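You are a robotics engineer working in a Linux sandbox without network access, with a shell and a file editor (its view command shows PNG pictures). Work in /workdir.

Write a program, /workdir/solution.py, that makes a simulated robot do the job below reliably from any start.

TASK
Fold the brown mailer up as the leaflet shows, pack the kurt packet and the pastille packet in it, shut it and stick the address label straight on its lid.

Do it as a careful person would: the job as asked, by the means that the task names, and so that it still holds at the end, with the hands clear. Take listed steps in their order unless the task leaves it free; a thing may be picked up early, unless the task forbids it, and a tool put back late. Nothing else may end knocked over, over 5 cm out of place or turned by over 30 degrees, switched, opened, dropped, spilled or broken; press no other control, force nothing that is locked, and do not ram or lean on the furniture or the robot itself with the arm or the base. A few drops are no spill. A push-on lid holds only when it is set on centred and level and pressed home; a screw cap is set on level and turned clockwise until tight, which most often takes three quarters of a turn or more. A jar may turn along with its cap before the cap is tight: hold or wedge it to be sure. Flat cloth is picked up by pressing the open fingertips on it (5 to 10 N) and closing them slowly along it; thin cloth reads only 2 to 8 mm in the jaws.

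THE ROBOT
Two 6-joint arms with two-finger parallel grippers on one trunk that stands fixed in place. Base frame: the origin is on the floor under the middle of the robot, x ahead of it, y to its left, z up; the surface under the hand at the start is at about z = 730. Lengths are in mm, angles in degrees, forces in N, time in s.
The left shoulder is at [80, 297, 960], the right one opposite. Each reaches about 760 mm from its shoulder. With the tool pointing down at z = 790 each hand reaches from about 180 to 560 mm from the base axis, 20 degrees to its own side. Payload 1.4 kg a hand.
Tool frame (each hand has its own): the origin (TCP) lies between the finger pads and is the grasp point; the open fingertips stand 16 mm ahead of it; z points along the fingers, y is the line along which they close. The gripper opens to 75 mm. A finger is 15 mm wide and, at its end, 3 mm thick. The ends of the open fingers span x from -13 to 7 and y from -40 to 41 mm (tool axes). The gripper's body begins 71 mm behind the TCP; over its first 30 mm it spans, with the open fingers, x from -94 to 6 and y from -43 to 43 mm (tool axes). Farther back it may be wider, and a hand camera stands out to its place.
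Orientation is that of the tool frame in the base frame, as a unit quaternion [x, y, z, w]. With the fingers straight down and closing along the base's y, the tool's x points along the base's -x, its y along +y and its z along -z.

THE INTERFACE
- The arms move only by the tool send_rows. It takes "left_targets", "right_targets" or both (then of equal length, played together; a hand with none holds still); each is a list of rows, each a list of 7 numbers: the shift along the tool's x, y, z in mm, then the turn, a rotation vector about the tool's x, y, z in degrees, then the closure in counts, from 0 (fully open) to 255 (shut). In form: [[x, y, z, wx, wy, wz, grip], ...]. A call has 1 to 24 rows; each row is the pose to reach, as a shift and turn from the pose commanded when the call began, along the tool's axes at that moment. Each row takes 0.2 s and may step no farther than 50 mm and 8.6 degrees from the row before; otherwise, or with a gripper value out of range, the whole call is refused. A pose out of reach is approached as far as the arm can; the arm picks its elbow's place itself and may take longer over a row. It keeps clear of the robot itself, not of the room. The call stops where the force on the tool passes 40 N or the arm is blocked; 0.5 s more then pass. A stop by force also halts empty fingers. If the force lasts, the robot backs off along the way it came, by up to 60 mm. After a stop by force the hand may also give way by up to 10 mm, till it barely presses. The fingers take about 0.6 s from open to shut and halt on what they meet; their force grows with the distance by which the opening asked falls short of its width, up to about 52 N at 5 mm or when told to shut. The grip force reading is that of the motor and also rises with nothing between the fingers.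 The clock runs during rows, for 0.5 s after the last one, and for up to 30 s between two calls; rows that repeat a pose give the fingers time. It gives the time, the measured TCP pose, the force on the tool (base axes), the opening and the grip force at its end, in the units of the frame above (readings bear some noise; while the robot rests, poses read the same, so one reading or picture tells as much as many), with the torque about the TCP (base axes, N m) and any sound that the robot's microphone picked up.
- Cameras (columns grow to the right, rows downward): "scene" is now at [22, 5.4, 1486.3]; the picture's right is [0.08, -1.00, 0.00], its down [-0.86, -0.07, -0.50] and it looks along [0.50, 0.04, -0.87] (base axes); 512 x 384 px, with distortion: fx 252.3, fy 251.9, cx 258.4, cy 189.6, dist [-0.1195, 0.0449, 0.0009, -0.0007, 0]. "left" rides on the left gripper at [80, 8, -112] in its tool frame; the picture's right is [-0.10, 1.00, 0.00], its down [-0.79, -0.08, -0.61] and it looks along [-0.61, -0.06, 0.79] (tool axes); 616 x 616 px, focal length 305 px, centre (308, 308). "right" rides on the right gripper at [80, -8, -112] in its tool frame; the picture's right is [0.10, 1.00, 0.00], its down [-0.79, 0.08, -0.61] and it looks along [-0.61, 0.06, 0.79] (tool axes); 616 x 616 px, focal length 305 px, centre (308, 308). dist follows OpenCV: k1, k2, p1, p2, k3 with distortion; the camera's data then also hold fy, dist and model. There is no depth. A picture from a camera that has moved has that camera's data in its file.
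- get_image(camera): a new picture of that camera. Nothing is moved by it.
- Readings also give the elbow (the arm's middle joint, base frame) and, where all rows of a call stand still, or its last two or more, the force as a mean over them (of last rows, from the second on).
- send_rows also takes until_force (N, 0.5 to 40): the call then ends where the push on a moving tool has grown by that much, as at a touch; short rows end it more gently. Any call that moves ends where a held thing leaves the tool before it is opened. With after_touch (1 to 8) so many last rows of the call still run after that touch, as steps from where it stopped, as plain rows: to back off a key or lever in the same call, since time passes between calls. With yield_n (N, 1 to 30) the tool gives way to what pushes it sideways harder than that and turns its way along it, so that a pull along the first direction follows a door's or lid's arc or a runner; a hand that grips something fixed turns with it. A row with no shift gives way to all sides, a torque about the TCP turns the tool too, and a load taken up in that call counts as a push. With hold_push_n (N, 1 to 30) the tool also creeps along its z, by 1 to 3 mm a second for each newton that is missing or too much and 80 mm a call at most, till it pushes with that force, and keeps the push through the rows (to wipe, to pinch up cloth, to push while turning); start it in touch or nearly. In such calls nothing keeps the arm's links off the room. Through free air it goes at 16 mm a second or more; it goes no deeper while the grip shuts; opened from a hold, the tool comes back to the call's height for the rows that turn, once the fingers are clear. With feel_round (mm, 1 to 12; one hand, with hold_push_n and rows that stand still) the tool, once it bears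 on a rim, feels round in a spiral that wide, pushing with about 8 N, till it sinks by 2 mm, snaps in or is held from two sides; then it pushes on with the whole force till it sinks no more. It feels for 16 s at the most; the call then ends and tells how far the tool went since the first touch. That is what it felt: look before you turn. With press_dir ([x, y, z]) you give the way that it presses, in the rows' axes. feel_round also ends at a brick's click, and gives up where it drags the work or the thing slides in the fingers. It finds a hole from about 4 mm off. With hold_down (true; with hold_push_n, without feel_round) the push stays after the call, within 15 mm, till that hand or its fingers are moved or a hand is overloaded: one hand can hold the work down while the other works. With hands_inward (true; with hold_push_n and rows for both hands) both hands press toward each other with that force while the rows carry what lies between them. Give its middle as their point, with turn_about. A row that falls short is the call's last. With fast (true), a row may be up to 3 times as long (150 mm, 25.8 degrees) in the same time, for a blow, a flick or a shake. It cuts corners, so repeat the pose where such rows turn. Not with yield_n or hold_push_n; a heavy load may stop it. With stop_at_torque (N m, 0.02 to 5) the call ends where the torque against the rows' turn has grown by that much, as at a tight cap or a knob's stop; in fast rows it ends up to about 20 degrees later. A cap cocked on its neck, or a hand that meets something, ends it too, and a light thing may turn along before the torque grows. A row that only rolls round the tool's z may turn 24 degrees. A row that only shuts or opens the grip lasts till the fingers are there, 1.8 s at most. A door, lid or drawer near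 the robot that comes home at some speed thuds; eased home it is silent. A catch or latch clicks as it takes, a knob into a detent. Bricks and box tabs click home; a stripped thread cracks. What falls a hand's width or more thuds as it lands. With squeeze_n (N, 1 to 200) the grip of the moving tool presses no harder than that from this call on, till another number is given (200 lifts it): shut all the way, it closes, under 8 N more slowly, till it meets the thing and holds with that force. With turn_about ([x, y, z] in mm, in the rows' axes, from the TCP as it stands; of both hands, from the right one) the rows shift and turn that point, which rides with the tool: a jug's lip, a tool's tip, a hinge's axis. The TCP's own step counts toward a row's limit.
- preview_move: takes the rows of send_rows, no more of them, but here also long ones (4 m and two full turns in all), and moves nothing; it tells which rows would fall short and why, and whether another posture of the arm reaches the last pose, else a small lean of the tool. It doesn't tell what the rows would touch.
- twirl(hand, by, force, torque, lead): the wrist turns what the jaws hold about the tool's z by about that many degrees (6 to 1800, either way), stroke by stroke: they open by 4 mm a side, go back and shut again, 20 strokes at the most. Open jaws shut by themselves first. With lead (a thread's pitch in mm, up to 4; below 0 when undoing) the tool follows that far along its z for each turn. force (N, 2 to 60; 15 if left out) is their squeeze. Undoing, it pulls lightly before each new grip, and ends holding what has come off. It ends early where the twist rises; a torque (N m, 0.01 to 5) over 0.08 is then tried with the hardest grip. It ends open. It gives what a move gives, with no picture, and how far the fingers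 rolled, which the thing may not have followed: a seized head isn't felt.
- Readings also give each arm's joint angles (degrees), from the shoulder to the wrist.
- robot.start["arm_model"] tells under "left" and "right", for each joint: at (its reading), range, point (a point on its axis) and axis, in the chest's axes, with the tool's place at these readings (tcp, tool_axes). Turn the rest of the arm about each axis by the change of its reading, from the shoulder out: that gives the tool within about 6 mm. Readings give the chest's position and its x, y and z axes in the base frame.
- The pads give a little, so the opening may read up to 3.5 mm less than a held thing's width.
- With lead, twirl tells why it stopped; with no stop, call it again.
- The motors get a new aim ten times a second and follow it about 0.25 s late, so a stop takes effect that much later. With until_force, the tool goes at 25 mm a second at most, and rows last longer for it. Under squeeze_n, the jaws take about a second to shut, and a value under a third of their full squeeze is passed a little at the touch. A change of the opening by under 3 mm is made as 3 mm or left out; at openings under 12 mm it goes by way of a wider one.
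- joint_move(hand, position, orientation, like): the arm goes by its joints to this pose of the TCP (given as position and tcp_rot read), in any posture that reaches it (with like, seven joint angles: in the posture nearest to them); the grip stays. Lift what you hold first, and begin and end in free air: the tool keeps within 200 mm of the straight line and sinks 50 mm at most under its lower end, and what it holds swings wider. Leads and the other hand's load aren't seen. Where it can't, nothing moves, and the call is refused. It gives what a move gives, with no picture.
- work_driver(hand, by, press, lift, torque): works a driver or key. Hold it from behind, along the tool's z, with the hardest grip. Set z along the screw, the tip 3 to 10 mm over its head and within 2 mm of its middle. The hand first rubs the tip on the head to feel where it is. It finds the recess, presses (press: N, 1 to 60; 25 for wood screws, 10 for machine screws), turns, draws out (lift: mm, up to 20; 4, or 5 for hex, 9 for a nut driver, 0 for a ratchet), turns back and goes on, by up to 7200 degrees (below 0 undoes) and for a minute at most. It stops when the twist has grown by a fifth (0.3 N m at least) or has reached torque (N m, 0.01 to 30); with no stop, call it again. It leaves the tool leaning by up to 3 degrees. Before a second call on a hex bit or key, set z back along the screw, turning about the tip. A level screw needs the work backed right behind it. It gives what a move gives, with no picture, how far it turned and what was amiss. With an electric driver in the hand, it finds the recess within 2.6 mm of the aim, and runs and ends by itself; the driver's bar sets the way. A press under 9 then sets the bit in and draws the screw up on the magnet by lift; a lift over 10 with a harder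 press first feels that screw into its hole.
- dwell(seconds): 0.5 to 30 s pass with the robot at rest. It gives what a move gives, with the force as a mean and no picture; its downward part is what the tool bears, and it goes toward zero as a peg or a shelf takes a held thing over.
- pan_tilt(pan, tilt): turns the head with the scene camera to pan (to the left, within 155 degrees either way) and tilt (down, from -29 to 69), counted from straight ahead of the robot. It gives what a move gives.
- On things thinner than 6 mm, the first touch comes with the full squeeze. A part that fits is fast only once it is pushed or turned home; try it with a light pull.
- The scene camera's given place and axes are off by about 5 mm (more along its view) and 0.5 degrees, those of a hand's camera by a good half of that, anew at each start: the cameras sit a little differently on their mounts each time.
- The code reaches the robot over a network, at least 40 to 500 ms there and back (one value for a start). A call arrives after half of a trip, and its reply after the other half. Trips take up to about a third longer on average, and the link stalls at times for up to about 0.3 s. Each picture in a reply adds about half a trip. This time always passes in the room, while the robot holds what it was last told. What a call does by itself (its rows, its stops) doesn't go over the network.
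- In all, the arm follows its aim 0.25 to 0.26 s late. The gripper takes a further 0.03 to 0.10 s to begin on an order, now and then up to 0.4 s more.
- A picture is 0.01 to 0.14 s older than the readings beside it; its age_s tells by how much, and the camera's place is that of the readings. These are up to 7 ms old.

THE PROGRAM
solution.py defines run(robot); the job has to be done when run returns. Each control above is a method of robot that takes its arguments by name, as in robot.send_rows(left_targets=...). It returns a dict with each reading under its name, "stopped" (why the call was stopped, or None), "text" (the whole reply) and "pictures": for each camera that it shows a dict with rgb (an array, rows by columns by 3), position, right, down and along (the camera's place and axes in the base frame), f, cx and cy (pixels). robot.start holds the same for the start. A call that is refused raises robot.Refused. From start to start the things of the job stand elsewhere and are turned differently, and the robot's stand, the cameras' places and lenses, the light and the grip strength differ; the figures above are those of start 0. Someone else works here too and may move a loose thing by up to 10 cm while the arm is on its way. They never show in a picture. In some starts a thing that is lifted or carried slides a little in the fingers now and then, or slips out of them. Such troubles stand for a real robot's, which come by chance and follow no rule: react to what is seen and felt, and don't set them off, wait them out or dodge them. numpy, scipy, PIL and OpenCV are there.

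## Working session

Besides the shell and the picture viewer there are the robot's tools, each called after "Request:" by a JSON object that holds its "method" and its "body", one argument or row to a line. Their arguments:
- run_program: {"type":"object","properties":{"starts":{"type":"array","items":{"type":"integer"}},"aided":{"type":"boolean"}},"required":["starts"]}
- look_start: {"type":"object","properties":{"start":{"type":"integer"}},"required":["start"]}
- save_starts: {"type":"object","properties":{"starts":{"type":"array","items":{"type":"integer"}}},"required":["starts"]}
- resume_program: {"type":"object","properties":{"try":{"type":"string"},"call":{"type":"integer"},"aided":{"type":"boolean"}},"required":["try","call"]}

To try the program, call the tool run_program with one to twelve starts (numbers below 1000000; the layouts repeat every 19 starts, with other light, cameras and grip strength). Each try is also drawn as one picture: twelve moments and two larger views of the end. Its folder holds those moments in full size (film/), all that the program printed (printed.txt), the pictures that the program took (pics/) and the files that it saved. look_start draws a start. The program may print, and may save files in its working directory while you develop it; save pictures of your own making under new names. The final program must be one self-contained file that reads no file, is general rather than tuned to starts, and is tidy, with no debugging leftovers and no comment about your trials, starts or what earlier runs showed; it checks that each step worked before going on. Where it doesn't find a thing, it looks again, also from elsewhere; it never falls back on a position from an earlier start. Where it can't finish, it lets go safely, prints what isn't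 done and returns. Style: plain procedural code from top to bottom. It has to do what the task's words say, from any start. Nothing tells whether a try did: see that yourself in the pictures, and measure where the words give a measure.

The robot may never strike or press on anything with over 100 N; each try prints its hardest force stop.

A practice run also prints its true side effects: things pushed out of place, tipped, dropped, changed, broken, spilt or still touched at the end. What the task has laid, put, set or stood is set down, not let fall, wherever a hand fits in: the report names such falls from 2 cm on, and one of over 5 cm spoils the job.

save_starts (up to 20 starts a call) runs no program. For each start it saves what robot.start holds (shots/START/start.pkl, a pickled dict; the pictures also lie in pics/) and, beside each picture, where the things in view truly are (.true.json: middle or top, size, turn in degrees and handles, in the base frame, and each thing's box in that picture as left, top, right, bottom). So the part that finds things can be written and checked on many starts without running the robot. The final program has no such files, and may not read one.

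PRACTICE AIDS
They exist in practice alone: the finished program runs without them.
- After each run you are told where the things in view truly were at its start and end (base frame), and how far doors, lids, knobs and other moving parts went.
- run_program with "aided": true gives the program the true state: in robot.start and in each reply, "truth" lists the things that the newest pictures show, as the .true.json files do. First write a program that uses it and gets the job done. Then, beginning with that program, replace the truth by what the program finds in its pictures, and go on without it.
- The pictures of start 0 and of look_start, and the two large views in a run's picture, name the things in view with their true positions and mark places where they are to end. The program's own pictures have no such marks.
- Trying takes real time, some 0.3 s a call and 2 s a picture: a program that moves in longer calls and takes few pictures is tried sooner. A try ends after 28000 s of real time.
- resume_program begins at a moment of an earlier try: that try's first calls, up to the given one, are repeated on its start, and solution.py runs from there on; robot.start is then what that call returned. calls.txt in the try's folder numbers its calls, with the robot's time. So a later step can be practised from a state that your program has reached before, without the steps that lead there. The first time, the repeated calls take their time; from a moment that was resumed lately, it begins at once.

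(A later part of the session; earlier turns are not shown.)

```bash
cd /workdir; cat src/b_model.py src/c_see.py src/d_calib.py
```

```text
# ---------------------------------------------------------------- the mailer's shape
# Its own axes: x to its right, y from the front wall to the lid, origin under the base's middle.

def arc(x, y, radius, start, end, n):
    return [(x + radius * cos(a), y + radius * sin(a)) for a in np.linspace(start, end, n)]


def blank_panels():
    """For each panel: its parent, a point of its crease, the way it points and its outline when flat."""
    panels = {
        'base': (None, (0, 0), (0, 0), [(-98, -64), (98, -64), (98, 64), (-98, 64)]),
        'front': ('base', (0, -64), (0, -1),
                  [(-95, -64), (-95, -126.3)] + arc(0, -126.3, 11, 180, 0, 5) + [(95, -126.3), (95, -64)]),
        'back': ('base', (0, 64), (0, 1), [(-95, 64), (95, 64), (95, 127), (-95, 127)]),
        'lid': ('back', (0, 127), (0, 1), [(-87, 127), (87, 127), (87, 251.6), (-87, 251.6)]),
        'tuck': ('lid', (0, 251.6), (0, 1),
                 [(-83.3, 251.6), (83.3, 251.6)] + arc(61.3, 286, 22, 0, 90, 4) + arc(-61.3, 286, 22, 90, 180, 4))}
    ear = [(95, 66.5), (152, 67.5), (155.3, 70.5), (155.3, 109), (132, 122.5), (95, 125)]
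    wing = [(87, 129), (97, 131), (105, 134.5), (113, 140), (122, 149), (131, 163), (141.3, 181), (141.3, 225.5), (87, 245)]
    inner = [(168.2, -61), (229.3, -58.5), (229.3, -44), (231.5, -43), (231.5, -24.5), (229.3, -23.5)]
    inner += [(x, -y) for x, y in reversed(inner)]
    for side, s in ACROSS.items():
        for name, parent, crease, outline in (
                ('front ear', 'front', 95, [(x, -y) for x, y in ear]), ('back ear', 'back', 95, ear),
                ('wing', 'lid', 87, wing),
                ('outer', 'base', 98.2, [(98.2, -65.3), (161.2, -65.3), (161.2, 65.3), (98.2, 65.3)]),
                ('top', side + ' outer', 161.2, [(161.2, -61.5), (168.2, -61.5), (168.2, 61.5), (161.2, 61.5)]),
                ('inner', side + ' top', 168.2, inner)):
            panels[side + ' ' + name] = (parent, (s * crease, 0), (s, 0), [(s * x, y) for x, y in outline])
    return {name: SimpleNamespace(parent=parent, crease=vec(*crease, CARD / 2), out=vec(*out, 0), outline=np.array(outline, float))
            for name, (parent, crease, out, outline) in panels.items()}


ACROSS = {'left': -1.0, 'right': 1.0}
CARD = 3.0
PANELS = blank_panels()
PLACE = ('x', 'y', 'yaw')


def frames(box):
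    """For each panel, the pose that takes its flat points to where they are in the room."""
    poses = {'base': pose([box['x'], box['y'], TABLE], rz(box['yaw']))}
    for name, panel in PANELS.items():
        if panel.parent:
            R = ry(-panel.out[0] * box[name]) if panel.out[0] else rx(panel.out[1] * box[name])
            poses[name] = poses[panel.parent] @ pose(panel.crease - R @ panel.crease, R)
    return poses


def on_panel(name, p, **angles):
    return apply(frames({**S.box, **angles})[name], p)


def at(x, y, z):
    return on_panel('base', (x, y, z))


def along(x, y, z):
    return rz(S.box['yaw']) @ vec(x, y, z)


def outline_points():
    """Points along each panel's outline: the panel's number, the point, the outline's direction."""
    rows = []
    for k, panel in enumerate(PANELS.values()):
        for a, b in zip(panel.outline, np.roll(panel.outline, -1, 0)):
            length = np.linalg.norm(b - a)
            if length > 6:
                rows += [(k, *(a + (b - a) * t / length), *((b - a) / length))
                         for t in np.linspace(3, length - 3, max(1, int(length / 5)))]
    rows = np.array(rows)
    return rows[:, 0].astype(int), np.insert(rows[:, 1:3], 2, 0, axis=1), np.insert(rows[:, 3:5], 2, 0, axis=1)


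EDGE_PANEL, EDGE_POINT, EDGE_WAY = outline_points()
SLABS = [np.array([np.insert(p.outline, 2, z, axis=1) for z in (0, CARD)]) for p in PANELS.values()]


def placed(box, panel, P):
    """Flat points, each with its panel's number, taken to the room."""
    T = np.array(list(frames(box).values()))[panel]
    return np.einsum('nij,nj->ni', T[:, :3, :3], P) + T[:, :3, 3]


# ---------------------------------------------------------------- pictures

def given_pose(picture):
    U, _, V = np.linalg.svd(np.column_stack([picture[k] for k in ('right', 'down', 'along')]))
    return pose(picture['position'], U @ V)


def camera_pose(view, err=None):
    err = S.err[view.name] if err is None else err
    if view.name == 'scene':
        return view.given @ nudge(err)
    return tool_pose(view.name, view.q[view.name], err) @ S.mount[view.name] @ nudge(err[12:])


def pivot_of(view):
    """The point about which this camera's errors turn it."""
    return (view.given if view.name == 'scene' else tool_pose(view.name, view.q[view.name]))[:3, 3]


def pixels(view, camera, P):
    """Where points of the room show in the picture."""
    D = (P - camera[:3, 3]) @ camera[:3, :3]
    depth = np.maximum(D[..., 2], 5)
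    x, y = D[..., 0] / depth, D[..., 1] / depth
    if view.dist is not None:
        k1, k2, p1, p2, _ = view.dist
        r2 = np.minimum(x * x + y * y, 2)
        grow = 1 + k1 * r2 + k2 * r2 * r2
        x, y = x * grow + 2 * p1 * x * y + p2 * (r2 + 2 * x * x), y * grow + p1 * (r2 + 2 * y * y) + 2 * p2 * x * y
    return np.stack([x, y], -1) * view.focal + view.centre


def sample(image, uv):
    return map_coordinates(image, [uv[..., 1], uv[..., 0]], order=1, mode='constant', cval=np.nan)


def make_view(name, picture, q, openings):
    rgb = picture['rgb']
    soft = cv2.GaussianBlur(rgb.astype(np.float32), (0, 0), 0.5 if name == 'scene' else 0.8) + 4
    view = SimpleNamespace(name=name, rgb=rgb, q=q, given=given_pose(picture), dist=picture.get('dist'),
                           focal=vec(picture['f'], picture.get('fy', picture['f'])),
                           centre=vec(picture['cx'], picture['cy']) - 0.5,
                           red=np.log(soft[..., 0] / soft[..., 2]), light=np.log(soft.mean(2)))
    hidden, camera = np.zeros(rgb.shape[:2], np.uint8), camera_pose(view)
    for h in SIDE:
        B = balls(h, q[h], openings[h])[:10 if h == name else None]
        if name == 'scene':
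            B = np.vstack([B, np.linspace(B[-4], B[-5], 9), np.linspace(B[-4], np.r_[shoulder(h), 50], 9)])
        depth = (B[:, :3] - camera[:3, 3]) @ camera[:3, 2]
        for uv, r, d in zip(pixels(view, camera, B[:, :3]), B[:, 3], depth):
            if d > r:
                cv2.circle(hidden, tuple(np.rint(uv).astype(int).tolist()), int(view.focal[0] * r / d) + 1, 1, -1)
    view.hidden = hidden > 0
    return view


def take_view(name):
    picture, q = get_picture(name), {h: true_joints(h) for h in SIDE}
    if name in SIDE:
        q[name] += plain_joints(name, given_pose(picture) @ inverse(S.mount[name])) - joints(name)
    return make_view(name, picture, q, {h: width(h) for h in SIDE})


def silhouette(view, camera, box, shrink=1):
    mask = np.zeros([n // shrink for n in view.red.shape], np.uint8)
    for T, slab in zip(frames(box).values(), SLABS):
        uv = (pixels(view, camera, apply(T, slab)) + 0.5) / shrink - 0.5
        for face in np.rint(uv.clip(-4000, 4000) * 16).astype(np.int32):
            cv2.fillPoly(mask, [face], 1, shift=4)
    return mask


def sort_pixels(view, camera, box):
    """Marks each pixel as card (1), not card (-1) or unknown (0), by the colours round the mailer's likely place."""
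    grow = 25 if view.name == 'scene' else 91
    inside = silhouette(view, camera, box)
    near = cv2.dilate(inside, np.ones((grow, grow), np.uint8)).astype(bool) & ~view.hidden
    view.kind, view.shrink = np.zeros(view.red.shape, np.float32), 1 if view.name == 'scene' else 4
    if near.any():
        near &= view.light > np.percentile(view.light[near], 90) - 1.8
    if min((near & (inside == k)).sum() for k in (0, 1)) > 200:
        low, high = np.percentile(view.red[near & (inside == 0)], 20), np.percentile(view.red[near & (inside == 1)], 65)
        for _ in range(4):
            card = view.red > (low + high) / 2
            low, high = (np.median(np.r_[view.red[near & part], low]) for part in (~card, card))
        if high - low > 0.2:
            dark = view.light < np.median(view.light[near & card]) - np.where(card, 1.6, 0.4)
            view.kind[:] = np.where(card, 1, -1) * ~(view.hidden | dark | (view.red > high + 0.55))
    view.coarse = cv2.resize(view.kind, [n // view.shrink for n in view.kind.shape[::-1]], interpolation=cv2.INTER_AREA)


def find_edges(view, camera, box, reach):
    """Pairs points of the mailer's outline with edges between card and not card, within reach pixels."""
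    panel, P = np.tile(EDGE_PANEL, 2), np.vstack([EDGE_POINT, EDGE_POINT + CARD * UP])
    world = placed(box, panel, P)
    uv = pixels(view, camera, world)
    tangent = pixels(view, camera, placed(box, panel, P + np.tile(EDGE_WAY, (2, 1)))) - uv
    normal = tangent[:, ::-1] * [1, -1] / (np.linalg.norm(tangent, axis=1)[:, None] + 1e-9)
    mask = silhouette(view, camera, box).astype(np.float32)
    inside = np.nan_to_num(sample(mask, uv - 2.5 * normal) - sample(mask, uv + 2.5 * normal))
    normal *= np.sign(inside)[:, None]
    outermost = ((uv - np.roll(uv, len(EDGE_PANEL), 0)) * normal).sum(1) >= 0
    keep = (abs(inside) > 0.9) & outermost & (sample(mask, uv + 5 * normal) < 0.1) & ((world - camera[:3, 3]) @ camera[:3, 2] > 30)
    panel, P, uv, normal = panel[keep], P[keep], uv[keep], normal[keep]
    steps = np.arange(-reach - 3, reach + 3.1, 0.5)
    line = uv[:, None] + steps[None, :, None] * normal[:, None]
    red, kind = sample(view.red, line), np.nan_to_num(sample(view.kind, line))
    fall = np.nan_to_num(red[:, 4:-8] - red[:, 8:-4])
    usable = (kind[:, :-12] > 0.5) & (kind[:, 12:] < -0.5)
    best, i = (fall * usable * (1 - 0.3 * abs(steps[6:-6]) / reach)).argmax(1), np.arange(len(uv))
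    found = usable[i, best] & (fall[i, best] > 0.1) & (best > 0) & (best < fall.shape[1] - 1)
    best = best.clip(1, fall.shape[1] - 2)
    a, b, c = (fall[i, best + k] for k in (-1, 0, 1))
    offset = steps[best + 6] + (0.25 * (a - c) / np.minimum(a - 2 * b + c, -1e-6)).clip(-0.5, 0.5)
    return SimpleNamespace(view=view, panel=panel[found], P=P[found], normal=normal[found],
                           uv=(uv + normal * offset[:, None])[found], expected=panel[(kind != 0).all(1) | found])


def misses(edges, camera, box):
    return ((pixels(edges.view, camera, placed(box, edges.panel, edges.P)) - edges.uv) * edges.normal).sum(1)


def coverage(views, cameras, box):
    """Pixels of card within the mailer's outline, less those that aren't card."""
    return sum(v.coarse[silhouette(v, c, box, v.shrink) > 0].sum() for v, c in zip(views, cameras))


def fit_from(views, start, spread):
    """The state near this one that suits the pictures best, the share of its outline that is seen, and its coverage."""
    cameras, pivots, names, box = [camera_pose(v) for v in views], [pivot_of(v) for v in views], list(spread), start

    def merit(trial):
        return coverage(views, cameras, trial) - 6 * sum(((trial[n] - start[n]) / spread[n]) ** 2 for n in names)

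    for scale in (2.0, 1.0, 0.4):
        for n in names:
            if spread[n] * scale > 1.5:
                box = max(({**box, n: box[n] + d} for d in np.linspace(-1, 1, 9) * spread[n] * scale), key=merit)
    x, prior = (np.r_[[state[n] for n in names], np.zeros(6 * len(views))] for state in (box, start))
    slack = np.r_[[2 * spread[n] for n in names], np.repeat([(0.003, 0.05) if v.name == 'scene' else (0.15, 0.9) for v in views], 3)]

    def state(x):
        nudges = x[len(names):].reshape(-1, 6)
        return {**start, **dict(zip(names, x))}, [nudge(d, p) @ c for d, p, c in zip(nudges, pivots, cameras)]

    def residuals(x):
        trial, eyes = state(x)
        return np.concatenate([misses(e, c, trial) for e, c in zip(found, eyes)] + [(x - prior) / slack])

    for reach in (9, 5, 3):
        box, eyes = state(x)
        found = [find_edges(v, c, box, min(reach, 5) if v.name == 'scene' else reach) for v, c in zip(views, eyes)]
        x = robust_fit(residuals, x, (reach / 3, reach / 4), plain=len(x))
    box, eyes = state(x)
    share = (abs(residuals(x)[:-len(x)]) < 2).sum() / max(30, sum(len(e.expected) for e in found))
    return box, share, coverage(views, eyes, box)


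def fit_mailer(views, guesses, spread):
    """The best fit to the pictures from any of these states; spread tells how far each free value may be off."""
    for view in views:
        sort_pixels(view, camera_pose(view), guesses[0])
    fits = [fit_from(views, guess, spread) for guess in guesses];S.fits=fits
    return max(fits, key=lambda fit: fit[2] * (1 + fit[1] / 4))[:2]

# ---------------------------------------------------------------- finding the blank, calibrating on it

ARM_SPREAD = np.repeat([3.0, 3.0, 2.0, 10.0, 0.3, 2.7], 3)
SCENE_SPREAD = np.repeat([0.5, 5.0], 3)
FINGER_ENDS = np.array([(5.8, 39.4, 16), (5.8, -39.4, 16)])


def flat_blank(x, y, yaw):
    return {**{name: 0.0 for name in PANELS}, 'x': x, 'y': y, 'yaw': yaw}


def from_above(view, image, z, xs, ys):
    """The image as a map of the level z, rows along x and columns along y; NaN where it can't be seen."""
    X, Y = np.meshgrid(xs, ys, indexing='ij')
    uv = pixels(view, camera_pose(view), np.stack([X, Y, 0 * X + z], -1))
    return sample(np.where(view.hidden, np.nan, image), uv)


def find_mailer(view, like):
    """Slides and turns the shape of a mailer folded like this over the brown parts of the table; None if it fits nowhere."""
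    cell, half, eye = 5.0, 85, camera_pose(view)[:3, 3]
    xs, ys = np.arange(-200, 1100, cell), np.arange(-850, 850, cell)
    red = from_above(view, view.red, TABLE + CARD, xs, ys)
    bare = np.nanpercentile(red[(xs > 270) & (xs < 680)][:, abs(ys) < 450], 30)
    brown = np.nan_to_num(np.where(np.isnan(red), np.nan, np.where(red > bare + 0.28, 1, -1))).astype(np.float32)
    best = (0.55, None)
    for yaw in np.arange(-180, 180, 4.0):
        shape = np.zeros((2 * half + 1,) * 2, np.uint8)
        for T, slab in zip(frames({**like, 'yaw': yaw}).values(), SLABS):
            rays = apply(T, slab[1]) - eye
            shadow = eye + rays * (TABLE + CARD - eye[2]) / rays[:, 2:] - (like['x'], like['y'], 0)
            cv2.fillPoly(shape, [np.rint(shadow[:, 1::-1] / cell + half).astype(np.int32)], 1)
        rim = cv2.dilate(shape, np.ones((9, 9), np.uint8)) - shape
        score = cv2.matchTemplate(brown, (shape / shape.sum() - rim / rim.sum()).astype(np.float32) / 2, cv2.TM_CCORR)
        i, j = np.unravel_index(score.argmax(), score.shape)
        if score[i, j] > best[0]:
            best = (score[i, j], {**like, 'x': xs[i + half], 'y': ys[j + half], 'yaw': yaw})
    return best[1] and fit_mailer([view], [best[1]], {'x': 6, 'y': 6, 'yaw': 3})[0]


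def turned_to_fit(view, box):
    """The pose of a hand's camera, which may be several degrees off, turned so that it sees the flat blank where it is."""
    camera, pivot = camera_pose(view), pivot_of(view)
    sort_pixels(view, camera, box)
    kind = np.pad(cv2.GaussianBlur(view.kind, (0, 0), 3), 1)
    panel, P, out = EDGE_PANEL[::3], EDGE_POINT[::3], np.cross(EDGE_WAY[::3], UP) * 5
    turns = np.array(np.meshgrid(*[np.arange(-7.5, 8, 1.25)] * 3)).reshape(3, -1).T
    Rs = Rot.from_rotvec(turns, degrees=True).as_matrix()
    sides = []
    for s in (1, -1):
        uv = pixels(view, camera, (placed(box, panel, P + s * out) - pivot) @ Rs + pivot)
        u, v = np.moveaxis(np.rint(uv).clip(-1, len(view.kind)).astype(int) + 1, -1, 0)
        sides.append(kind[v, u])
    score = np.minimum(np.maximum(*sides), -np.minimum(*sides)).clip(0).sum(1)
    return nudge(np.r_[turns[score.argmax()], 0, 0, 0], pivot) @ camera


def sighting(view, box, camera, reaches):
    """The camera's pose in the flat blank's axes as one picture tells it, and how firmly; None if too little of it fits."""
    pivot = pivot_of(view)
    sort_pixels(view, camera, box)
    for reach in reaches:
        edges = find_edges(view, camera, box, reach)
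        fit = least_squares(lambda x: np.r_[misses(edges, nudge(x, pivot) @ camera, box), x * 0.05], np.zeros(6),
                            loss='cauchy', f_scale=reach / 6, max_nfev=12)
        camera = nudge(fit.x, pivot) @ camera
    miss = misses(edges, camera, box)
    good = abs(miss) < 1.5
    if good.sum() < max(40, 0.6 * len(edges.expected)):
        return None
    J = np.column_stack([(misses(edges, camera @ nudge(d), box) - miss) / 0.01 for d in 0.01 * np.eye(6)])[good]
    noise = np.repeat([0.01, 0.1] if view.name == 'scene' else [0.08, 0.3], 3)
    weight = np.linalg.cholesky(np.linalg.inv(2.25 * np.linalg.inv(J.T @ J + 1e-6 * np.eye(6)) + np.diag(noise ** 2))).T
    return SimpleNamespace(view=view, camera=inverse(frames(box)['base']) @ camera, weight=weight)


def finger_ends(views):
    """Where the ends of the open fingers show in a hand's pictures: the tops of two dark wedges."""
    found = []
    for u, v in np.rint(pixels(views[0], S.mount[views[0].name], FINGER_ENDS)).astype(int):
        patch = np.exp(np.max([view.light[v - 24:v + 24, u - 24:u + 24] for view in views], 0))
        patch = cv2.resize(patch, None, fx=4, fy=4, interpolation=cv2.INTER_CUBIC)
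        dark = patch < (np.percentile(patch[-40:], 10) + np.percentile(patch[:60], 30)) / 2
        _, labels, stats, _ = cv2.connectedComponentsWithStats(dark.astype(np.uint8))
        rows, columns = np.nonzero(labels == 1 + stats[1:, 4].argmax())
        found.append((u - 24.5 + (columns[rows <= rows.min() + 4].mean() + 0.5) / 4, v - 24.5 + rows.min() / 4))
    return np.array(found)


def calibrate():
    """Finds the errors of both arms and of the three cameras, and the blank's places, from all sightings."""
    spread = np.r_[ARM_SPREAD, ARM_SPREAD, SCENE_SPREAD]
    lenses = {s.view.name: s.view for s in S.rounds[0].sightings}

    def errors(x):
        return {'left': x[:18], 'right': x[18:36], 'scene': x[36:42]}

    def residuals(x):
        err, parts = errors(x), []
        for taken, place in zip(S.rounds, x[42:].reshape(-1, 3)):
            base = pose([*place[:2], TABLE], rz(place[2]))
            for s in taken.sightings:
                D = inverse(camera_pose(s.view, err[s.view.name])) @ base @ s.camera
                parts.append(s.weight @ np.r_[turn_of(D[:3, :3]), D[:3, 3]])
        parts += [2 * (pixels(lenses[h], S.mount[h] @ nudge(err[h][12:]), FINGER_ENDS) - S.ends[h]).ravel() for h in SIDE]
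        return np.concatenate(parts + [x[:42] / spread])

    x = np.r_[S.err['left'], S.err['right'], S.err['scene'], np.ravel([r.place for r in S.rounds])]
    x = robust_fit(residuals, x, (200, 30, 8, 3, 2), plain=8 + 42)
    S.err = errors(x)
    for taken, place in zip(S.rounds, x[42:].reshape(-1, 3)):
        taken.place = place
    S.box = flat_blank(*x[-3:]);say('  calibrated',[len(r.sightings) for r in S.rounds],np.percentile(abs(residuals(x)),[50,90,99]))


def rest(h):
    """The route to a place at the side from which the arm hides nothing of the table."""
    return route(h, (170, 510 * SIDE[h], 985), rz(25 * SIDE[h]) @ DOWN, over=TABLE + 190)


def overview():
    fly({h: rest(h) for h in SIDE})
    return take_view('scene')


def far_poses(h):
    s = SIDE[h]
    x, y = np.clip(at(0, 40, 0)[:2], (380, -110), (450, 110))
    return [(vec(x + dx, y + s * dy, z), lean(s * heading, angle, s * roll)) for dx, dy, z, heading, angle, roll in (
        (-30, 180, 900, 170, 5, 0), (-50, 140, 850, 140, 30, 0), (10, 150, 860, 120, 40, 55), (20, 130, 850, 90, 12, 0),
        (50, 190, 860, 90, 30, -5), (-40, 170, 850, 70, 8, 0), (0, 150, 880, 110, 25, -10))]


def working_poses(h):
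    """Poses close over the blank that are like those of the folding."""
    poses = {'left': ((0, 300, 35, 12, 15), (0, 270, 45, 45, 10), (0, 130, 50, 60, 25), (20, 180, 45, 40, 28), (30, 80, 45, 0, 22),
                      (-10, 20, 45, 30, 12), (40, 110, 70, 0, 55), (-70, 190, 50, 10, 0)),
             'right': ((0, 30, 35, 25, 12), (20, -130, 45, 45, 10), (20, -140, 50, 56, 22), (30, -50, 45, 0, 22), (40, -110, 70, 0, 55),
                       (-20, -150, 50, 35, 10), (60, -130, 60, 40, 28), (-70, -60, 50, 10, 0))}
    return [(at(x, y, z), slanted(own_side(h), outward, backward)) for x, y, z, outward, backward in poses[h]]


def calibration_round(poses):
    """Takes pictures of the flat blank from these poses and calibrates anew; False if it moved meanwhile or doesn't fit."""
    views = [overview()]
    S.box = find_mailer(views[0], flat_blank(400, 0, 0))
    if not S.box:
        return False
    for k, pair in enumerate(zip(*map(poses, SIDE))):
        fly({h: route(h, p, R, opening=75, over=TABLE + (0 if k else 150)) + [way(p, R, hold=1)] for h, (p, R) in zip(SIDE, pair)})
        views += [take_view(h) for h in SIDE]
    views.append(overview())
    again = find_mailer(views[-1], S.box)
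    if not again or abs(wrap(place_of(again) - place_of(S.box))).max() > 2:
        return False
    if not S.rounds:
        S.ends = {h: finger_ends([v for v in views if v.name == h]) for h in SIDE}
    S.rounds.append(SimpleNamespace(place=place_of(S.box)))
    for reaches in ((14, 8, 4), (6, 4, 3)):
        rough = len(S.rounds) == 1 and reaches[0] == 14
        found = [sighting(v, S.box, turned_to_fit(v, S.box) if rough and v.name in SIDE else camera_pose(v), reaches[v.name == 'scene':])
                 for v in views]
        S.rounds[-1].sightings = [s for s in found if s]
        if any(sum(s.view.name == name for s in found if s) < least for name, least in (('left', 3), ('right', 3), ('scene', 1))):
            S.rounds.pop()
            return False
        calibrate()
    S.overview = views[-1]
    return True


def calibrate_on_blank(poses):
    for pan in (None, None, 0, 25, -25):
        if pan is not None:
            heard(S.robot.pan_tilt(pan=pan, tilt=58))
        if calibration_round(poses):
            return
    raise GiveUp('the flat mailer was not found')
```

```bash
cd /workdir; cat src/e_things.py src/f_drag.py src/j_run.py
```

```text
# ---------------------------------------------------------------- the other things on the table

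# Seen from above, each is made of bands (from y, to y, half the width); those of its print add up to its darkness.
LOOKS = {
    'kurt packet': SimpleNamespace(height=21, width=55, reach=60, least=0.83, tint=(-9, 0.0), blue=0.05, paper=-0.45, top=[(-48, 48, 25.5)], print=(
        (33, 41, 26, 0.25), (2, 23, 22, 0.8), (-12, -5, 20, 0.4), (-25, -18, 8.5, 0.4), (-41, -33, 26, 0.25))),
    'pastille packet': SimpleNamespace(height=18, width=48, reach=60, least=0.81, tint=(0.7, 9), blue=-9, paper=-1.5, top=[(-49, 49, 21)], print=(
        (39.5, 46, 23, 0.3), (13, 23.5, 18, 0.7), (-3, 8, 19, 0.7), (-16, -9.5, 17, 0.45), (-28, -21, 8.5, 0.45),
        (-46, -39.5, 23, 0.3))),
    'label': SimpleNamespace(height=75, reach=102, least=0.88, tint=(-9, 0.3), blue=-9, paper=-0.45, top=[(-14, 83, 55), (-47, 0, 35)], print=(
        (-18, 95, 65, 1.6), (-18, 50, 38, -1.6), (-40, -20, 26, 0.6), (33, 43, 28, 0.3)))}
PACKETS = ('kurt packet', 'pastille packet')
CELL = 4.0
MAP_X, MAP_Y = np.arange(100, 950, CELL), np.arange(-720, 720, CELL)


def table_colour(view):
    """The bare table's redness and brightness in this picture."""
    xs, ys = np.arange(300, 620, 10.0), np.arange(-480, 540, 10.0)
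    red, light = (from_above(view, image, TABLE, xs, ys) for image in (view.red, view.light))
    if np.isfinite(red).sum() < 50:
        red, light = view.red, view.light
    bare = np.nanpercentile(red, 25, method='nearest')
    return bare, np.median(light[abs(red - bare) < 0.15])


def summed(image, weight):
    return cv2.filter2D(image, -1, weight.astype(np.float32), borderType=cv2.BORDER_REPLICATE)


def mean(image, weight):
    return summed(image, weight / weight.sum())


def match_print(view, name, z, xs, ys, yaws):
    """For each spot of a map of the level z, how well the thing's print fits there at best, and at which turn."""
    looks, cell = LOOKS[name], xs[1] - xs[0]
    red, light = (from_above(view, image - bare, z, xs, ys).astype(np.float32) for image, bare in zip((view.red, view.light), table_colour(view)))
    unseen = np.isnan(light).astype(np.float32)
    red, light = np.nan_to_num(red), cv2.GaussianBlur(np.nan_to_num(light), (0, 0), 2 / cell)
    half, scores = int(looks.reach / cell), []
    for yaw in yaws:
        x, y = np.tensordot(rz(-yaw)[:2, :2], np.mgrid[-half:half + 1, -half:half + 1] * cell, 1)

        def band(y0, y1, x1):
            return np.prod(np.clip(np.array([x1 - abs(x), y - y0, y1 - y]) / cell + 0.5, 0, 1), 0).astype(np.float32)

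        ink = cv2.GaussianBlur(sum(dark * band(*edges) for *edges, dark in looks.print), (0, 0), 2.5 / cell)
        top = (sum(band(*edges) for edges in looks.top) > 0.5).astype(np.float32)
        basis = np.linalg.qr(np.column_stack([(k * top).ravel() for k in (1, x, y, ink)]))[0].T.reshape(4, *top.shape)
        basis[3] *= -np.sign((basis[3] * ink).sum())
        *shading, printed = (summed(light, k) for k in basis)
        score = printed / np.sqrt(np.maximum(summed(light ** 2, top) - np.sum(np.square(shading), 0), 0.05 ** 2 * top.sum()))
        tint, paper = mean(red, np.maximum(ink, 0) ** 3), np.maximum(basis[3], 0)
        scores.append(score * (tint > looks.tint[0]) * (tint < looks.tint[1]) * (mean(red, paper) - tint > looks.blue)
                      * (mean(light, paper) > looks.paper) * (mean(unseen, top) < 0.08))
    return np.max(scores, 0), np.array(yaws)[np.argmax(scores, 0)]


def find_thing(view, name, floor=TABLE, near=None):
    """The middle of the thing's top and its turn; None if it isn't seen."""
    z, reach = floor + LOOKS[name].height, LOOKS[name].reach
    low, high = (vec(200, -680), vec(770, 680)) if near is None else (near[:2] - 130, near[:2] + 130)
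    xs, ys = (np.arange(a - reach, b + reach, 3.0) for a, b in zip(low, high))
    scores, yaws = match_print(view, name, z, xs, ys, np.arange(-180, 180, 9.0))
    scores[(xs < 195) | (xs > 770)] = 0
    found = []
    for _ in range(6):
        i, j = np.unravel_index(scores.argmax(), scores.shape)
        if scores[i, j] < 0.45:
            break
        scores[np.hypot(xs[:, None] - xs[i], ys - ys[j]) < 14] = 0
        us, vs = (np.arange(-reach - 8, reach + 8.5) + v for v in (xs[i], ys[j]))
        close, turns = (m[reach:-reach, reach:-reach] for m in match_print(view, name, z, us, vs, yaws[i, j] + np.arange(-7, 7.1)))
        i, j = np.unravel_index(close.argmax(), close.shape)
        found.append(SimpleNamespace(top=vec(us[i + reach], vs[j + reach], z), yaw=turns[i, j], score=close[i, j]))
    S.found = found
    return max((thing for thing in found if thing.score > LOOKS[name].least), key=lambda thing: thing.score, default=None)


def survey(view):
    """Maps how far each spot is from the feeder and the leaflet, and from anything that isn't bare table."""
    bare_red, bare_light = table_colour(view)
    red, light = (from_above(view, image, TABLE, MAP_X, MAP_Y) for image in (view.red - bare_red, view.light - bare_light))
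    X, Y = np.meshgrid(MAP_X, MAP_Y, indexing='ij')
    loose = from_above(view, silhouette(view, camera_pose(view), S.box).astype(float), TABLE, MAP_X, MAP_Y) > 0
    loose = cv2.dilate(loose.astype(np.uint8), np.ones((7, 7), np.uint8)) > 0
    for name in PACKETS:
        loose |= np.hypot(X - S.things[name].top[0] - 5, Y - S.things[name].top[1] - 3) < 85

    def solid(mask, cells):
        return cv2.morphologyEx((mask & ~loose).astype(np.uint8), cv2.MORPH_OPEN, np.ones((cells, cells), np.uint8))

    not_table = solid(~((abs(red) < 0.25) & (light > -1.4)), 4)
    S.front = np.percentile([MAP_X[np.flatnonzero(column[MAP_X < 330]).max(initial=0)]
                             for column in not_table.T[abs(MAP_Y - 130) < 330]], 70)
    drawings = solid((red > 0.2) & (X > 570) & (Y > -150) & (Y < 520), 3)
    blocked = cv2.dilate(drawings, np.ones((45, 36), np.uint8), anchor=(26, 29))  # the leaflet round its drawings
    label = S.things['label']
    x, y = np.tensordot(rz(-label.yaw)[:2, :2], [X - label.top[0], Y - label.top[1]], 1)
    blocked |= (abs(x) < 61) & (abs(y - 30) < 61) | (abs(x) < 40) & (abs(y) < 52)
    S.clear, S.bare = (cv2.distanceTransform(1 - mask, cv2.DIST_L2, 5) * CELL for mask in (blocked, blocked | not_table))


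def on_map(distances, P):
    return map_coordinates(distances, [(P[..., 0] - MAP_X[0]) / CELL, (P[..., 1] - MAP_Y[0]) / CELL], order=1, mode='nearest')


# ---------------------------------------------------------------- making room and bringing the blank into place

def look(*guesses, **spread):
    """Brings the mailer's state up to date. Each guess holds angles that may have come about; spread widens its place."""
    loose = [name for name in ('front', 'back') if 4 < S.box[name] < 80]
    spread = {'x': 6, 'y': 6, 'yaw': 3, **dict.fromkeys(loose, 4), **{name: 6 for guess in guesses for name in guess}, **spread}
    guesses = [{**S.box, **guess} for guess in guesses or [{}]]
    move({h: stay(h, hold=1) for h in SIDE})
    views = [take_view(name) for name in ('scene', 'left', 'right')]
    S.box, share = fit_mailer(views, guesses, spread);seen(views, spread, share)
    if share < 0.55:
        recover()
        views = [overview()]
        found = [box for box in (find_mailer(views[0], guess) for guess in guesses) if box]
        if not found:
            raise GiveUp('the mailer is not where or as it should be')
        S.box, share = fit_mailer(views, found, spread);seen(views, spread, share)


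def slanted(out, outward, backward=15.0):
    """A tool that closes along the level direction out and leans that way, and toward the robot, as does its camera."""
    ahead = np.cross(out, UP) * np.sign(out[1])
    return turn(np.cross(UP, out) * outward) @ turn(np.cross(ahead, UP) * backward) @ tool(-UP, np.cross(UP, ahead))


def touching(p, R):
    """Where the middle of the shut fingertips is when their lowest corner rests at the height of p."""
    return p - UP * min(R[2] @ (x, y, 17) for x in (-9, 7) for y in (-3, 3)) + UP * (R[2] @ TIP)


def own_side(h):
    return vec(0, SIDE[h], 0)


def pressing_tool(h, p):
    """A tool for pressing on p that leans to its own side, where it grips best, and as far back as the reach needs."""
    ahead = p[0] - shoulder(h)[0]
    return slanted(own_side(h), np.interp(SIDE[h] * p[1], (200, 330), (40, 20)), np.interp(ahead, (220, 330, 420, 540), (0, 15, 15, 35)))


def drag(tracks, load, over=TABLE + 110):
    """Presses shut fingertips on the first point of each track and draws what is under them along it."""
    fly({h: route(h, P[0] + 22 * UP, pressing_tool(h, P[0]), opening=0, over=over) for h, P in tracks.items()})
    ways = {}
    for h, P in tracks.items():
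        first, last = pressing_tool(h, P[0]), pressing_tool(h, P[-1])
        ways[h] = pin(P[0], first, load)
        P = np.array([touching(p, pressing_tool(h, p)) for p in P])
        ways[h] += [way(p, pressing_tool(h, p), load * (0.4 * (p - before) / max(4, np.linalg.norm(p - before)) - UP), step=50, swing=9)
                    for before, p in zip(P, P[1:])]
        ways[h] += [way(P[-1], last, ways[h][-1].force, hold=1), way(P[-1], last, -load / 3 * UP), way(P[-1], last), way(P[-1] + 15 * UP, last), way(P[-1] + 95 * UP, last, step=45, hold=2)]
    move(ways)


def move(ways, **options):
    if not go(ways, **options):
        raise Stopped('an arm met something')


def recover():
    """Lets go of the mailer and takes both hands up into free air."""
    for _ in range(3):
        ways = {}
        for h in SIDE:
            now = stay(h)
            back = now.p - 40 * now.R[:, 2] * (now.p[2] < TABLE + 130)
            ways[h] = [way(now.p, now.R, opening=max(20, S.arm[h].opening, width(h) + 10), hold=2), way(back, now.R, step=20),
                       way(back + max(0, TABLE + 130 - back[2]) * UP, now.R, step=25)]
        if go(ways, squeeze_n=200):
            break
    for h in list(S.unsure):
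        anchor(h)


def eased(length, step):
    """Shares of a way, row by row, that begin and end gently."""
    n = max(2, int(np.ceil(length / step)) + 1)
    return np.interp(np.arange(n + 1), [0, 1, n - 1, n], [0, 0.5, n - 1.5, n - 1]) / (n - 1) if n > 2 else vec(0, 0.5, 1)


def outline(box, extra=()):
    """Points round the mailer in its own axes, with extra ones for the hands."""
    P = placed({**box, 'x': 0, 'y': 0, 'yaw': 0}, EDGE_PANEL[::5], EDGE_POINT[::5])[:, :2]
    return np.vstack([P, *extra])


def laid(P, places):
    """These points of the mailer in the room, for each place (x, y, yaw)."""
    x, y, yaw = np.moveaxis(np.asarray(places, float)[..., None], -2, 0)
    return np.stack([x + P[:, 0] * cos(yaw) - P[:, 1] * sin(yaw), y + P[:, 0] * sin(yaw) + P[:, 1] * cos(yaw)], -1)


def crowding(P, places):
    return (np.maximum(0, 25 - on_map(S.clear, laid(P, places)).min(-1)) / 5) ** 2


def best_place(P, wish, slack):
    """The place nearest to the wish at which these points of the mailer are clear of the feeder and the leaflet."""
    places = np.array(np.meshgrid(*[np.linspace(-2.5, 2.5, n) * s + w for n, s, w in zip((11, 21, 5), slack, wish)])).reshape(3, -1).T
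    places = places[places[:, 0] > S.front + 105]
    return places[(crowding(P, places) + (((places - wish) / (np.array(slack) + 1e-6)) ** 2).sum(1)).argmin()]


def best_path(P, start, goal, share=1.0):
    """Places from start to goal, turning either way and bowed out so that the mailer touches nothing."""
    t, middle, paths, costs = np.linspace(0, share, 25)[:, None], P.mean(0)[None], [], []
    a, b = laid(middle, start), laid(middle, goal)
    short = wrap(goal[2] - start[2])
    for swing in (short, short - 360 * np.sign(short)):
        yaw = start[2] + swing * t
        for bow in np.mgrid[-100:101:20, -100:101:20].reshape(2, -1).T:
            line = a + (b - a) * t + bow * np.sin(np.pi * t)
            path = np.hstack([line - laid(middle, np.hstack([0 * line, yaw]))[:, 0], yaw])
            paths.append(path)
            costs.append(crowding(P, path).max() + crowding(P, path).mean() + (bow ** 2).sum() / 3000 + abs(swing) / 15
                         + (max(0, S.front + 80 - line[:, 0].min()) / 10) ** 2)
    return paths[np.argmin(costs)]


def best_stroke(path):
    """Tracks for two fingertips on the blank that take it as far along the path as the arms allow."""
    spots = np.array([(x, y) for x in range(-180, 181, 20) for y in range(-80, 261, 20)
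                      if abs(x) < 50 or abs(y) < 30 or (abs(x) < 110 and abs(y) < 90)], float)
    for n in range(len(path), 2, -1):
        P = laid(spots, path[:n])
        length = np.linalg.norm(np.diff(P, axis=0), axis=2).sum(0)
        spare = {h: np.minimum.reduce([590 - r, r - 260, 2 * (P[..., 0] - max(S.front + 20, 250)), 0 * r + 4 * (190 - length)]).min(0)
                 for h in SIDE for r in [np.linalg.norm(P - shoulder(h)[:2], axis=2)]}
        apart = P[::3, :, None] - P[::3, None]
        span = np.linalg.norm(apart[0], axis=2)
        score = np.minimum.reduce([np.minimum(spare['left'][:, None], spare['right']) / 2, span - 200,
                                   np.minimum(apart[..., 1].min(0), P[-1, :, None, 1] - P[-1, :, 1]) - 130])
        for k in np.argsort(-score, axis=None)[:12]:
            if score.flat[k] < 0:
                break
            tracks = {h: np.insert(P[:, i], 2, TABLE + CARD, axis=1) for h, i in zip(SIDE, np.unravel_index(k, score.shape))}
            if all(room_for_both({h: (T[i], pressing_tool(h, T[i])) for h, T in tracks.items()}) > 0 for i in (0, n // 2, n - 1)):
                t = eased(max(np.linalg.norm(np.diff(T, axis=0), axis=1).sum() for T in tracks.values()), 22) * (n - 1)
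                return {h: np.column_stack([np.interp(t, np.arange(n), c) for c in T.T]) for h, T in tracks.items()}, path[round(0.75 * (n - 1))]
    raise GiveUp('the mailer lies out of reach')


def room_for_both(poses):
    bodies = {h: balls(h, joints_for(h, p, R), 0) for h, (p, R) in poses.items()}
    return min(room(h, p, R, others=bodies[OTHER[h]]) for h, (p, R) in poses.items())


def place_of(box):
    return vec(*(box[n] for n in PLACE))


def is_at(goal, leeway=1.0):
    miss = place_of(S.box) - goal
    return np.hypot(*miss[:2]) < 15 * leeway and abs(wrap(miss[2])) < 5 * leeway


def drag_blank(goal):
    for _ in range(12):
        if is_at(goal):
            return
        beyond = vec(0, 0, np.clip(wrap(goal[2] - S.box['yaw']), -3, 3))
        tracks, reached = best_stroke(best_path(outline(S.box), place_of(S.box), goal + beyond, 1.15))
        try:
            drag(tracks, 6)
        except Stopped:
            recover()
        S.box.update(zip(PLACE, reached));say('stroke to', reached)
        look(x=20, y=20, yaw=10)
    if not is_at(goal, 2):
        raise GiveUp('the blank would not slide into place')


def plan_places():
    """Where the mailer is to lie for its front and back, and for the rest; and the points that it sweeps on its way."""
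    flat = outline(S.box)
    walled = outline({**S.box, 'front': 75, 'back': 75})
    S.first_place = best_place(outline(S.box, [(x, -215) for x in (-10, 50, 110)]), (410, -15, -4), (20, 50, 6))
    hand = np.array([(x, y) for x in (250, 310) for y in (-140, -80, -20, 40)])
    S.place_for = {'right': best_place(np.vstack([walled, hand]), (430, 50, -90), (8, 60, 0)),
                   'left': best_place(np.minimum(np.vstack([walled, hand]), (200, 400)), (430, -35, -90), (8, 50, 0))}
    paths = [(flat, best_path(flat, place_of(S.box), S.first_place)), (walled, best_path(walled, S.first_place, S.place_for['right']))]
    hands = [laid(np.array([(-30, 350), (30, 350)]), S.first_place), laid(np.array([(-275, -30), (-275, 30)]), S.place_for['left'])]
    return np.vstack([laid(P, path).reshape(-1, 2) for P, path in paths] + hands)


def parking_spot(name, swept, ahead=0):
    """The nearest free spot to the left to which the packet can be slid in a straight line."""
    start, other = S.things[name].top[:2], S.things[PACKETS[1 - PACKETS.index(name)]].top[:2]
    spots = np.vstack([start, np.mgrid[220:560:10, 200:560:10].reshape(2, -1).T])
    lines = start + np.linspace(0.15, 1, 12)[:, None, None] * (spots - start)
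    blank = laid(outline(S.box), place_of(S.box))
    reach = np.linalg.norm(spots - shoulder('left')[:2], axis=1)
    lacks = [80 - cKDTree(swept).query(spots)[0], 65 - on_map(S.bare, spots), 125 - np.linalg.norm(spots - other, axis=1),
             reach - 490, 230 - reach, ahead - spots[:, 0], (95 - np.linalg.norm(lines - other, axis=2).min(0)) / 2,
             (55 - cKDTree(blank).query(lines)[0].min(0)) / 2, 50 - on_map(S.clear, lines).min(0)]
    cost = np.sum(np.maximum(0, lacks) ** 2, 0) / 10 + np.linalg.norm(spots - start, axis=1) / 10
    cost[0] -= 10
    return spots[cost.argmin()], cost.min()


def seek(name, h):
    """Looks for a thing with a hand's camera where it was last seen, else with the head, turned ever farther toward it."""
    for attempt in range(4):
        last = S.things.get(name)
        aim = vec(430, 330 * SIDE[h], TABLE) if last is None else last.top
        hover(h, aim + (15 * attempt, -10 * attempt * SIDE[h], 0), 140 + 30 * attempt)
        found = find_thing(take_view(h), name, near=None if last is None else last.top)
        if found:
            S.things[name] = found;say('  found',name,found.top,found.yaw,'%.2f'%found.score,[truth().get(name.replace('label','address label'),{}).get(k) for k in('centre','yaw')])
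            return found
        fly({h: rest(h)})
        if attempt:
            heard(S.robot.pan_tilt(pan=(attempt - 1) * 15 * SIDE[h], tilt=58))
        S.things[name] = find_thing(take_view('scene'), name) or last;say('  not seen',name,S.things[name])
    raise GiveUp('the %s was not found' % name)


def hover(h, p, height):
    """Brings a hand's camera to see p a little short of the fingertips."""
    away = (p - shoulder(h))[:2]
    heading, reach = np.degrees(np.arctan2(away[1], away[0])), np.linalg.norm(away)

    def placing(angle, distance):
        return np.r_[shoulder(h)[:2] + distance * vec(cos(heading), sin(heading)), p[2] + height - 40], lean(heading + 180, angle)

    def cost(choice):
        tip, R = placing(*choice)
        _, down, ahead = apply(inverse(pose(tip - R @ TIP, R) @ S.mount[h]), p)
        q = joints_for(h, tip, R)
        spare = min(4 * (joint_margin(q) - 3), gap_to_stand(h, balls(h, q, 75)) - 25)
        return abs(np.degrees(np.arctan2(down, ahead)) + 24) + abs(choice[0]) / 4 + ahead / 30 + max(0, -spare)

    tip, R = placing(*min(((angle, distance) for angle in range(-30, 31, 5) for distance in reach + np.arange(-200, 101, 20)), key=cost))
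    fly({h: route(h, tip, R, opening=75, over=TABLE + 110) + [way(tip, R, hold=1)]})


def park_packets(swept):
    """Slides the packets out of the mailer's way and into good reach."""
    for _ in range(6):
        spots = {name: parking_spot(name, swept) for name in PACKETS}
        moves = [name for name in PACKETS if np.linalg.norm(spots[name][0] - S.things[name].top[:2]) > 20]
        if not moves:
            return
        name = min(moves, key=lambda name: spots[name][1])
        seek(name, 'left')
        spot = parking_spot(name, swept)[0]
        if np.linalg.norm(spot - S.things[name].top[:2]) > 10:
            shove(name, spot)


def shove(name, spot):
    """Pushes a packet to this spot with the tips of the half-open fingers."""
    packet = S.things[name]
    on = unit(np.r_[spot - packet.top[:2], 0]);say('park', name, packet.top, spot)
    start = np.r_[packet.top[:2], TABLE + 6] - (abs(on @ rz(packet.yaw)) @ (28, 53, 0) + 24) * on
    end = np.r_[spot, TABLE + 6] - 38 * on

    def pusher(p, side, angle):
        R = turn(unit(np.cross(p - shoulder('left'), UP)) * angle) @ tool(-UP, side * np.cross(on, UP))
        return touching(p, R) + 23 * abs(R[2, 1]) * UP, R

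    def cost(p, side, angle):
        return abs(angle) + 3 * max(0, 12 - min(room('left', q + z * UP, R, 44) for q, R in [pusher(p, side, angle)] for z in (0, 70)))

    def best_angle(p, side):
        return min(range(-20, 46, 5), key=lambda angle: cost(p, side, angle))

    side = min((1, -1), key=lambda side: sum(cost(p, side, best_angle(p, side)) for p in (start, end)))
    angles = [best_angle(p, side) for p in (start, end)]
    track = [pusher(start + (end - start) * t, side, np.interp(t, (0, 1), angles)) for t in eased(np.linalg.norm(end - start), 18)]
    (p, R), (last, turned) = track[0], track[-1]
    try:
        fly({'left': route('left', p + 45 * UP, R, opening=44, over=TABLE + 110)})
        move({'left': [way(p + 15 * UP, R), way(p, R, step=8)] + [way(*pose_there, step=45) for pose_there in track[1:] + track[-1:]]
              + [way(last - 15 * on, turned), way(last - 15 * on + 60 * UP, turned)]})
    except Stopped:
        recover()
    packet.top = np.r_[spot, packet.top[2]]
    seek(name, 'left')


def get_ready():
    calibrate_on_blank(far_poses)
    S.things = {name: find_thing(S.overview, name) for name in LOOKS}
    for name in LOOKS:
        if S.things[name] is None:
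            seek(name, 'left' if name in PACKETS else 'right')
    survey(S.overview)
    swept = plan_places();say('places', S.first_place, S.place_for)
    park_packets(swept)
    drag_blank(S.first_place)
    calibrate_on_blank(working_poses);set_gauge()
    drag_blank(S.first_place)


# ---------------------------------------------------------------- the job

def attempt(step, expected, least, tries=3, **spread):
    """Does a step, after which these angles are expected, till a look shows that none is less than its least."""
    for _ in range(tries):
        before = {name: S.box[name] for name in expected}
        try:
            step()
        except Stopped:
            recover()
        look(expected, before, **spread)
        if all(S.box[name] >= angle for name, angle in least.items()):
            return True
        say('  FAILED', {name: round(S.box[name]) for name in least})
    return False


def insist(done, trouble):
    if not done:
        raise GiveUp(trouble)


def front_wall_up():
    for least in (52, 62, 68):
        lift_lid_end(least)
        if attempt(raise_front, {'front': 68}, {'front': 55}, 1 + (least == 68), lid=3):
            return
    raise GiveUp('the front wall stays down')


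def back_wall_up():
    insist(attempt(stand_lid_up, {'back': 38, 'lid': 5}, {'back': 26}, tuck=2), 'the lid stays down')
    insist(attempt(raise_back, {'back': 47, 'lid': 2}, {'back': 39}, tuck=2) or S.box['back'] > 33, 'the back wall stays down')


def ears_and_side_up(h):
    ears, outer = [h + ' front ear', h + ' back ear'], h + ' outer'
    insist(attempt(lambda: fold_ears(h), {**dict.fromkeys(ears, 87), 'front': 52, 'back': 34}, dict.fromkeys(ears, 60)), 'an ear stays out')
    S.box.update(dict.fromkeys(ears, 87))
    insist(attempt(lambda: raise_side(h), {outer: 39, 'front': 68, 'back': 39}, {outer: 24}, x=8, y=8), 'a side wall stays down')


def lock(h, step):
    for _ in range(3):
        before = dict(S.box)
        try:
            step()
        except Stopped:
            recover()
        names = [h + ' outer', h + ' top', h + ' inner', 'front', 'back']
        loose = (68, 42) if h == 'left' else (87, 89)
        look(*(dict(zip(names, angles)) for angles in ((90, 85, 93, 87, 89), (50, 33, 70, *loose), [before[name] for name in names])), x=8, y=8, yaw=4)
        if h in S.locked and S.box[h + ' outer'] > 80:
            S.box.update(zip(names, (90, 85, 93, 87, 89)))
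            return
        S.locked.discard(h);say('  FAILED lock')
    raise GiveUp('a side wall would not lock')


def wings_and_tuck():
    wings = ['left wing', 'right wing']
    insist(attempt(lambda: (fold_wings(), bend_tuck()), {**dict.fromkeys(wings, 87), 'lid': 41, 'tuck': 21}, {**dict.fromkeys(wings, 70), 'lid': 30},
                   1, x=8, y=8, yaw=4), 'the wings are not between the walls')
    S.box.update(dict.fromkeys(wings, 87))


def tuck_curled():
    insist(attempt(curl_tuck, {'tuck': 61, 'lid': 37}, {'tuck': 45}), 'the tuck stays straight')


def lid_shut():
    insist(attempt(tuck_in, {'lid': 90, 'tuck': 89}, {'lid': 84, 'tuck': 75}, 1, x=8, y=8, yaw=4), 'the lid is not shut')


def label_on():
    lid = lid_top()
    lay_label(lid, take_label(lid))
    fly({h: ready(h) for h in SIDE})
    look(x=8, y=8)
    press_label()
    fly({h: rest(h) for h in SIDE});lab('end')
```

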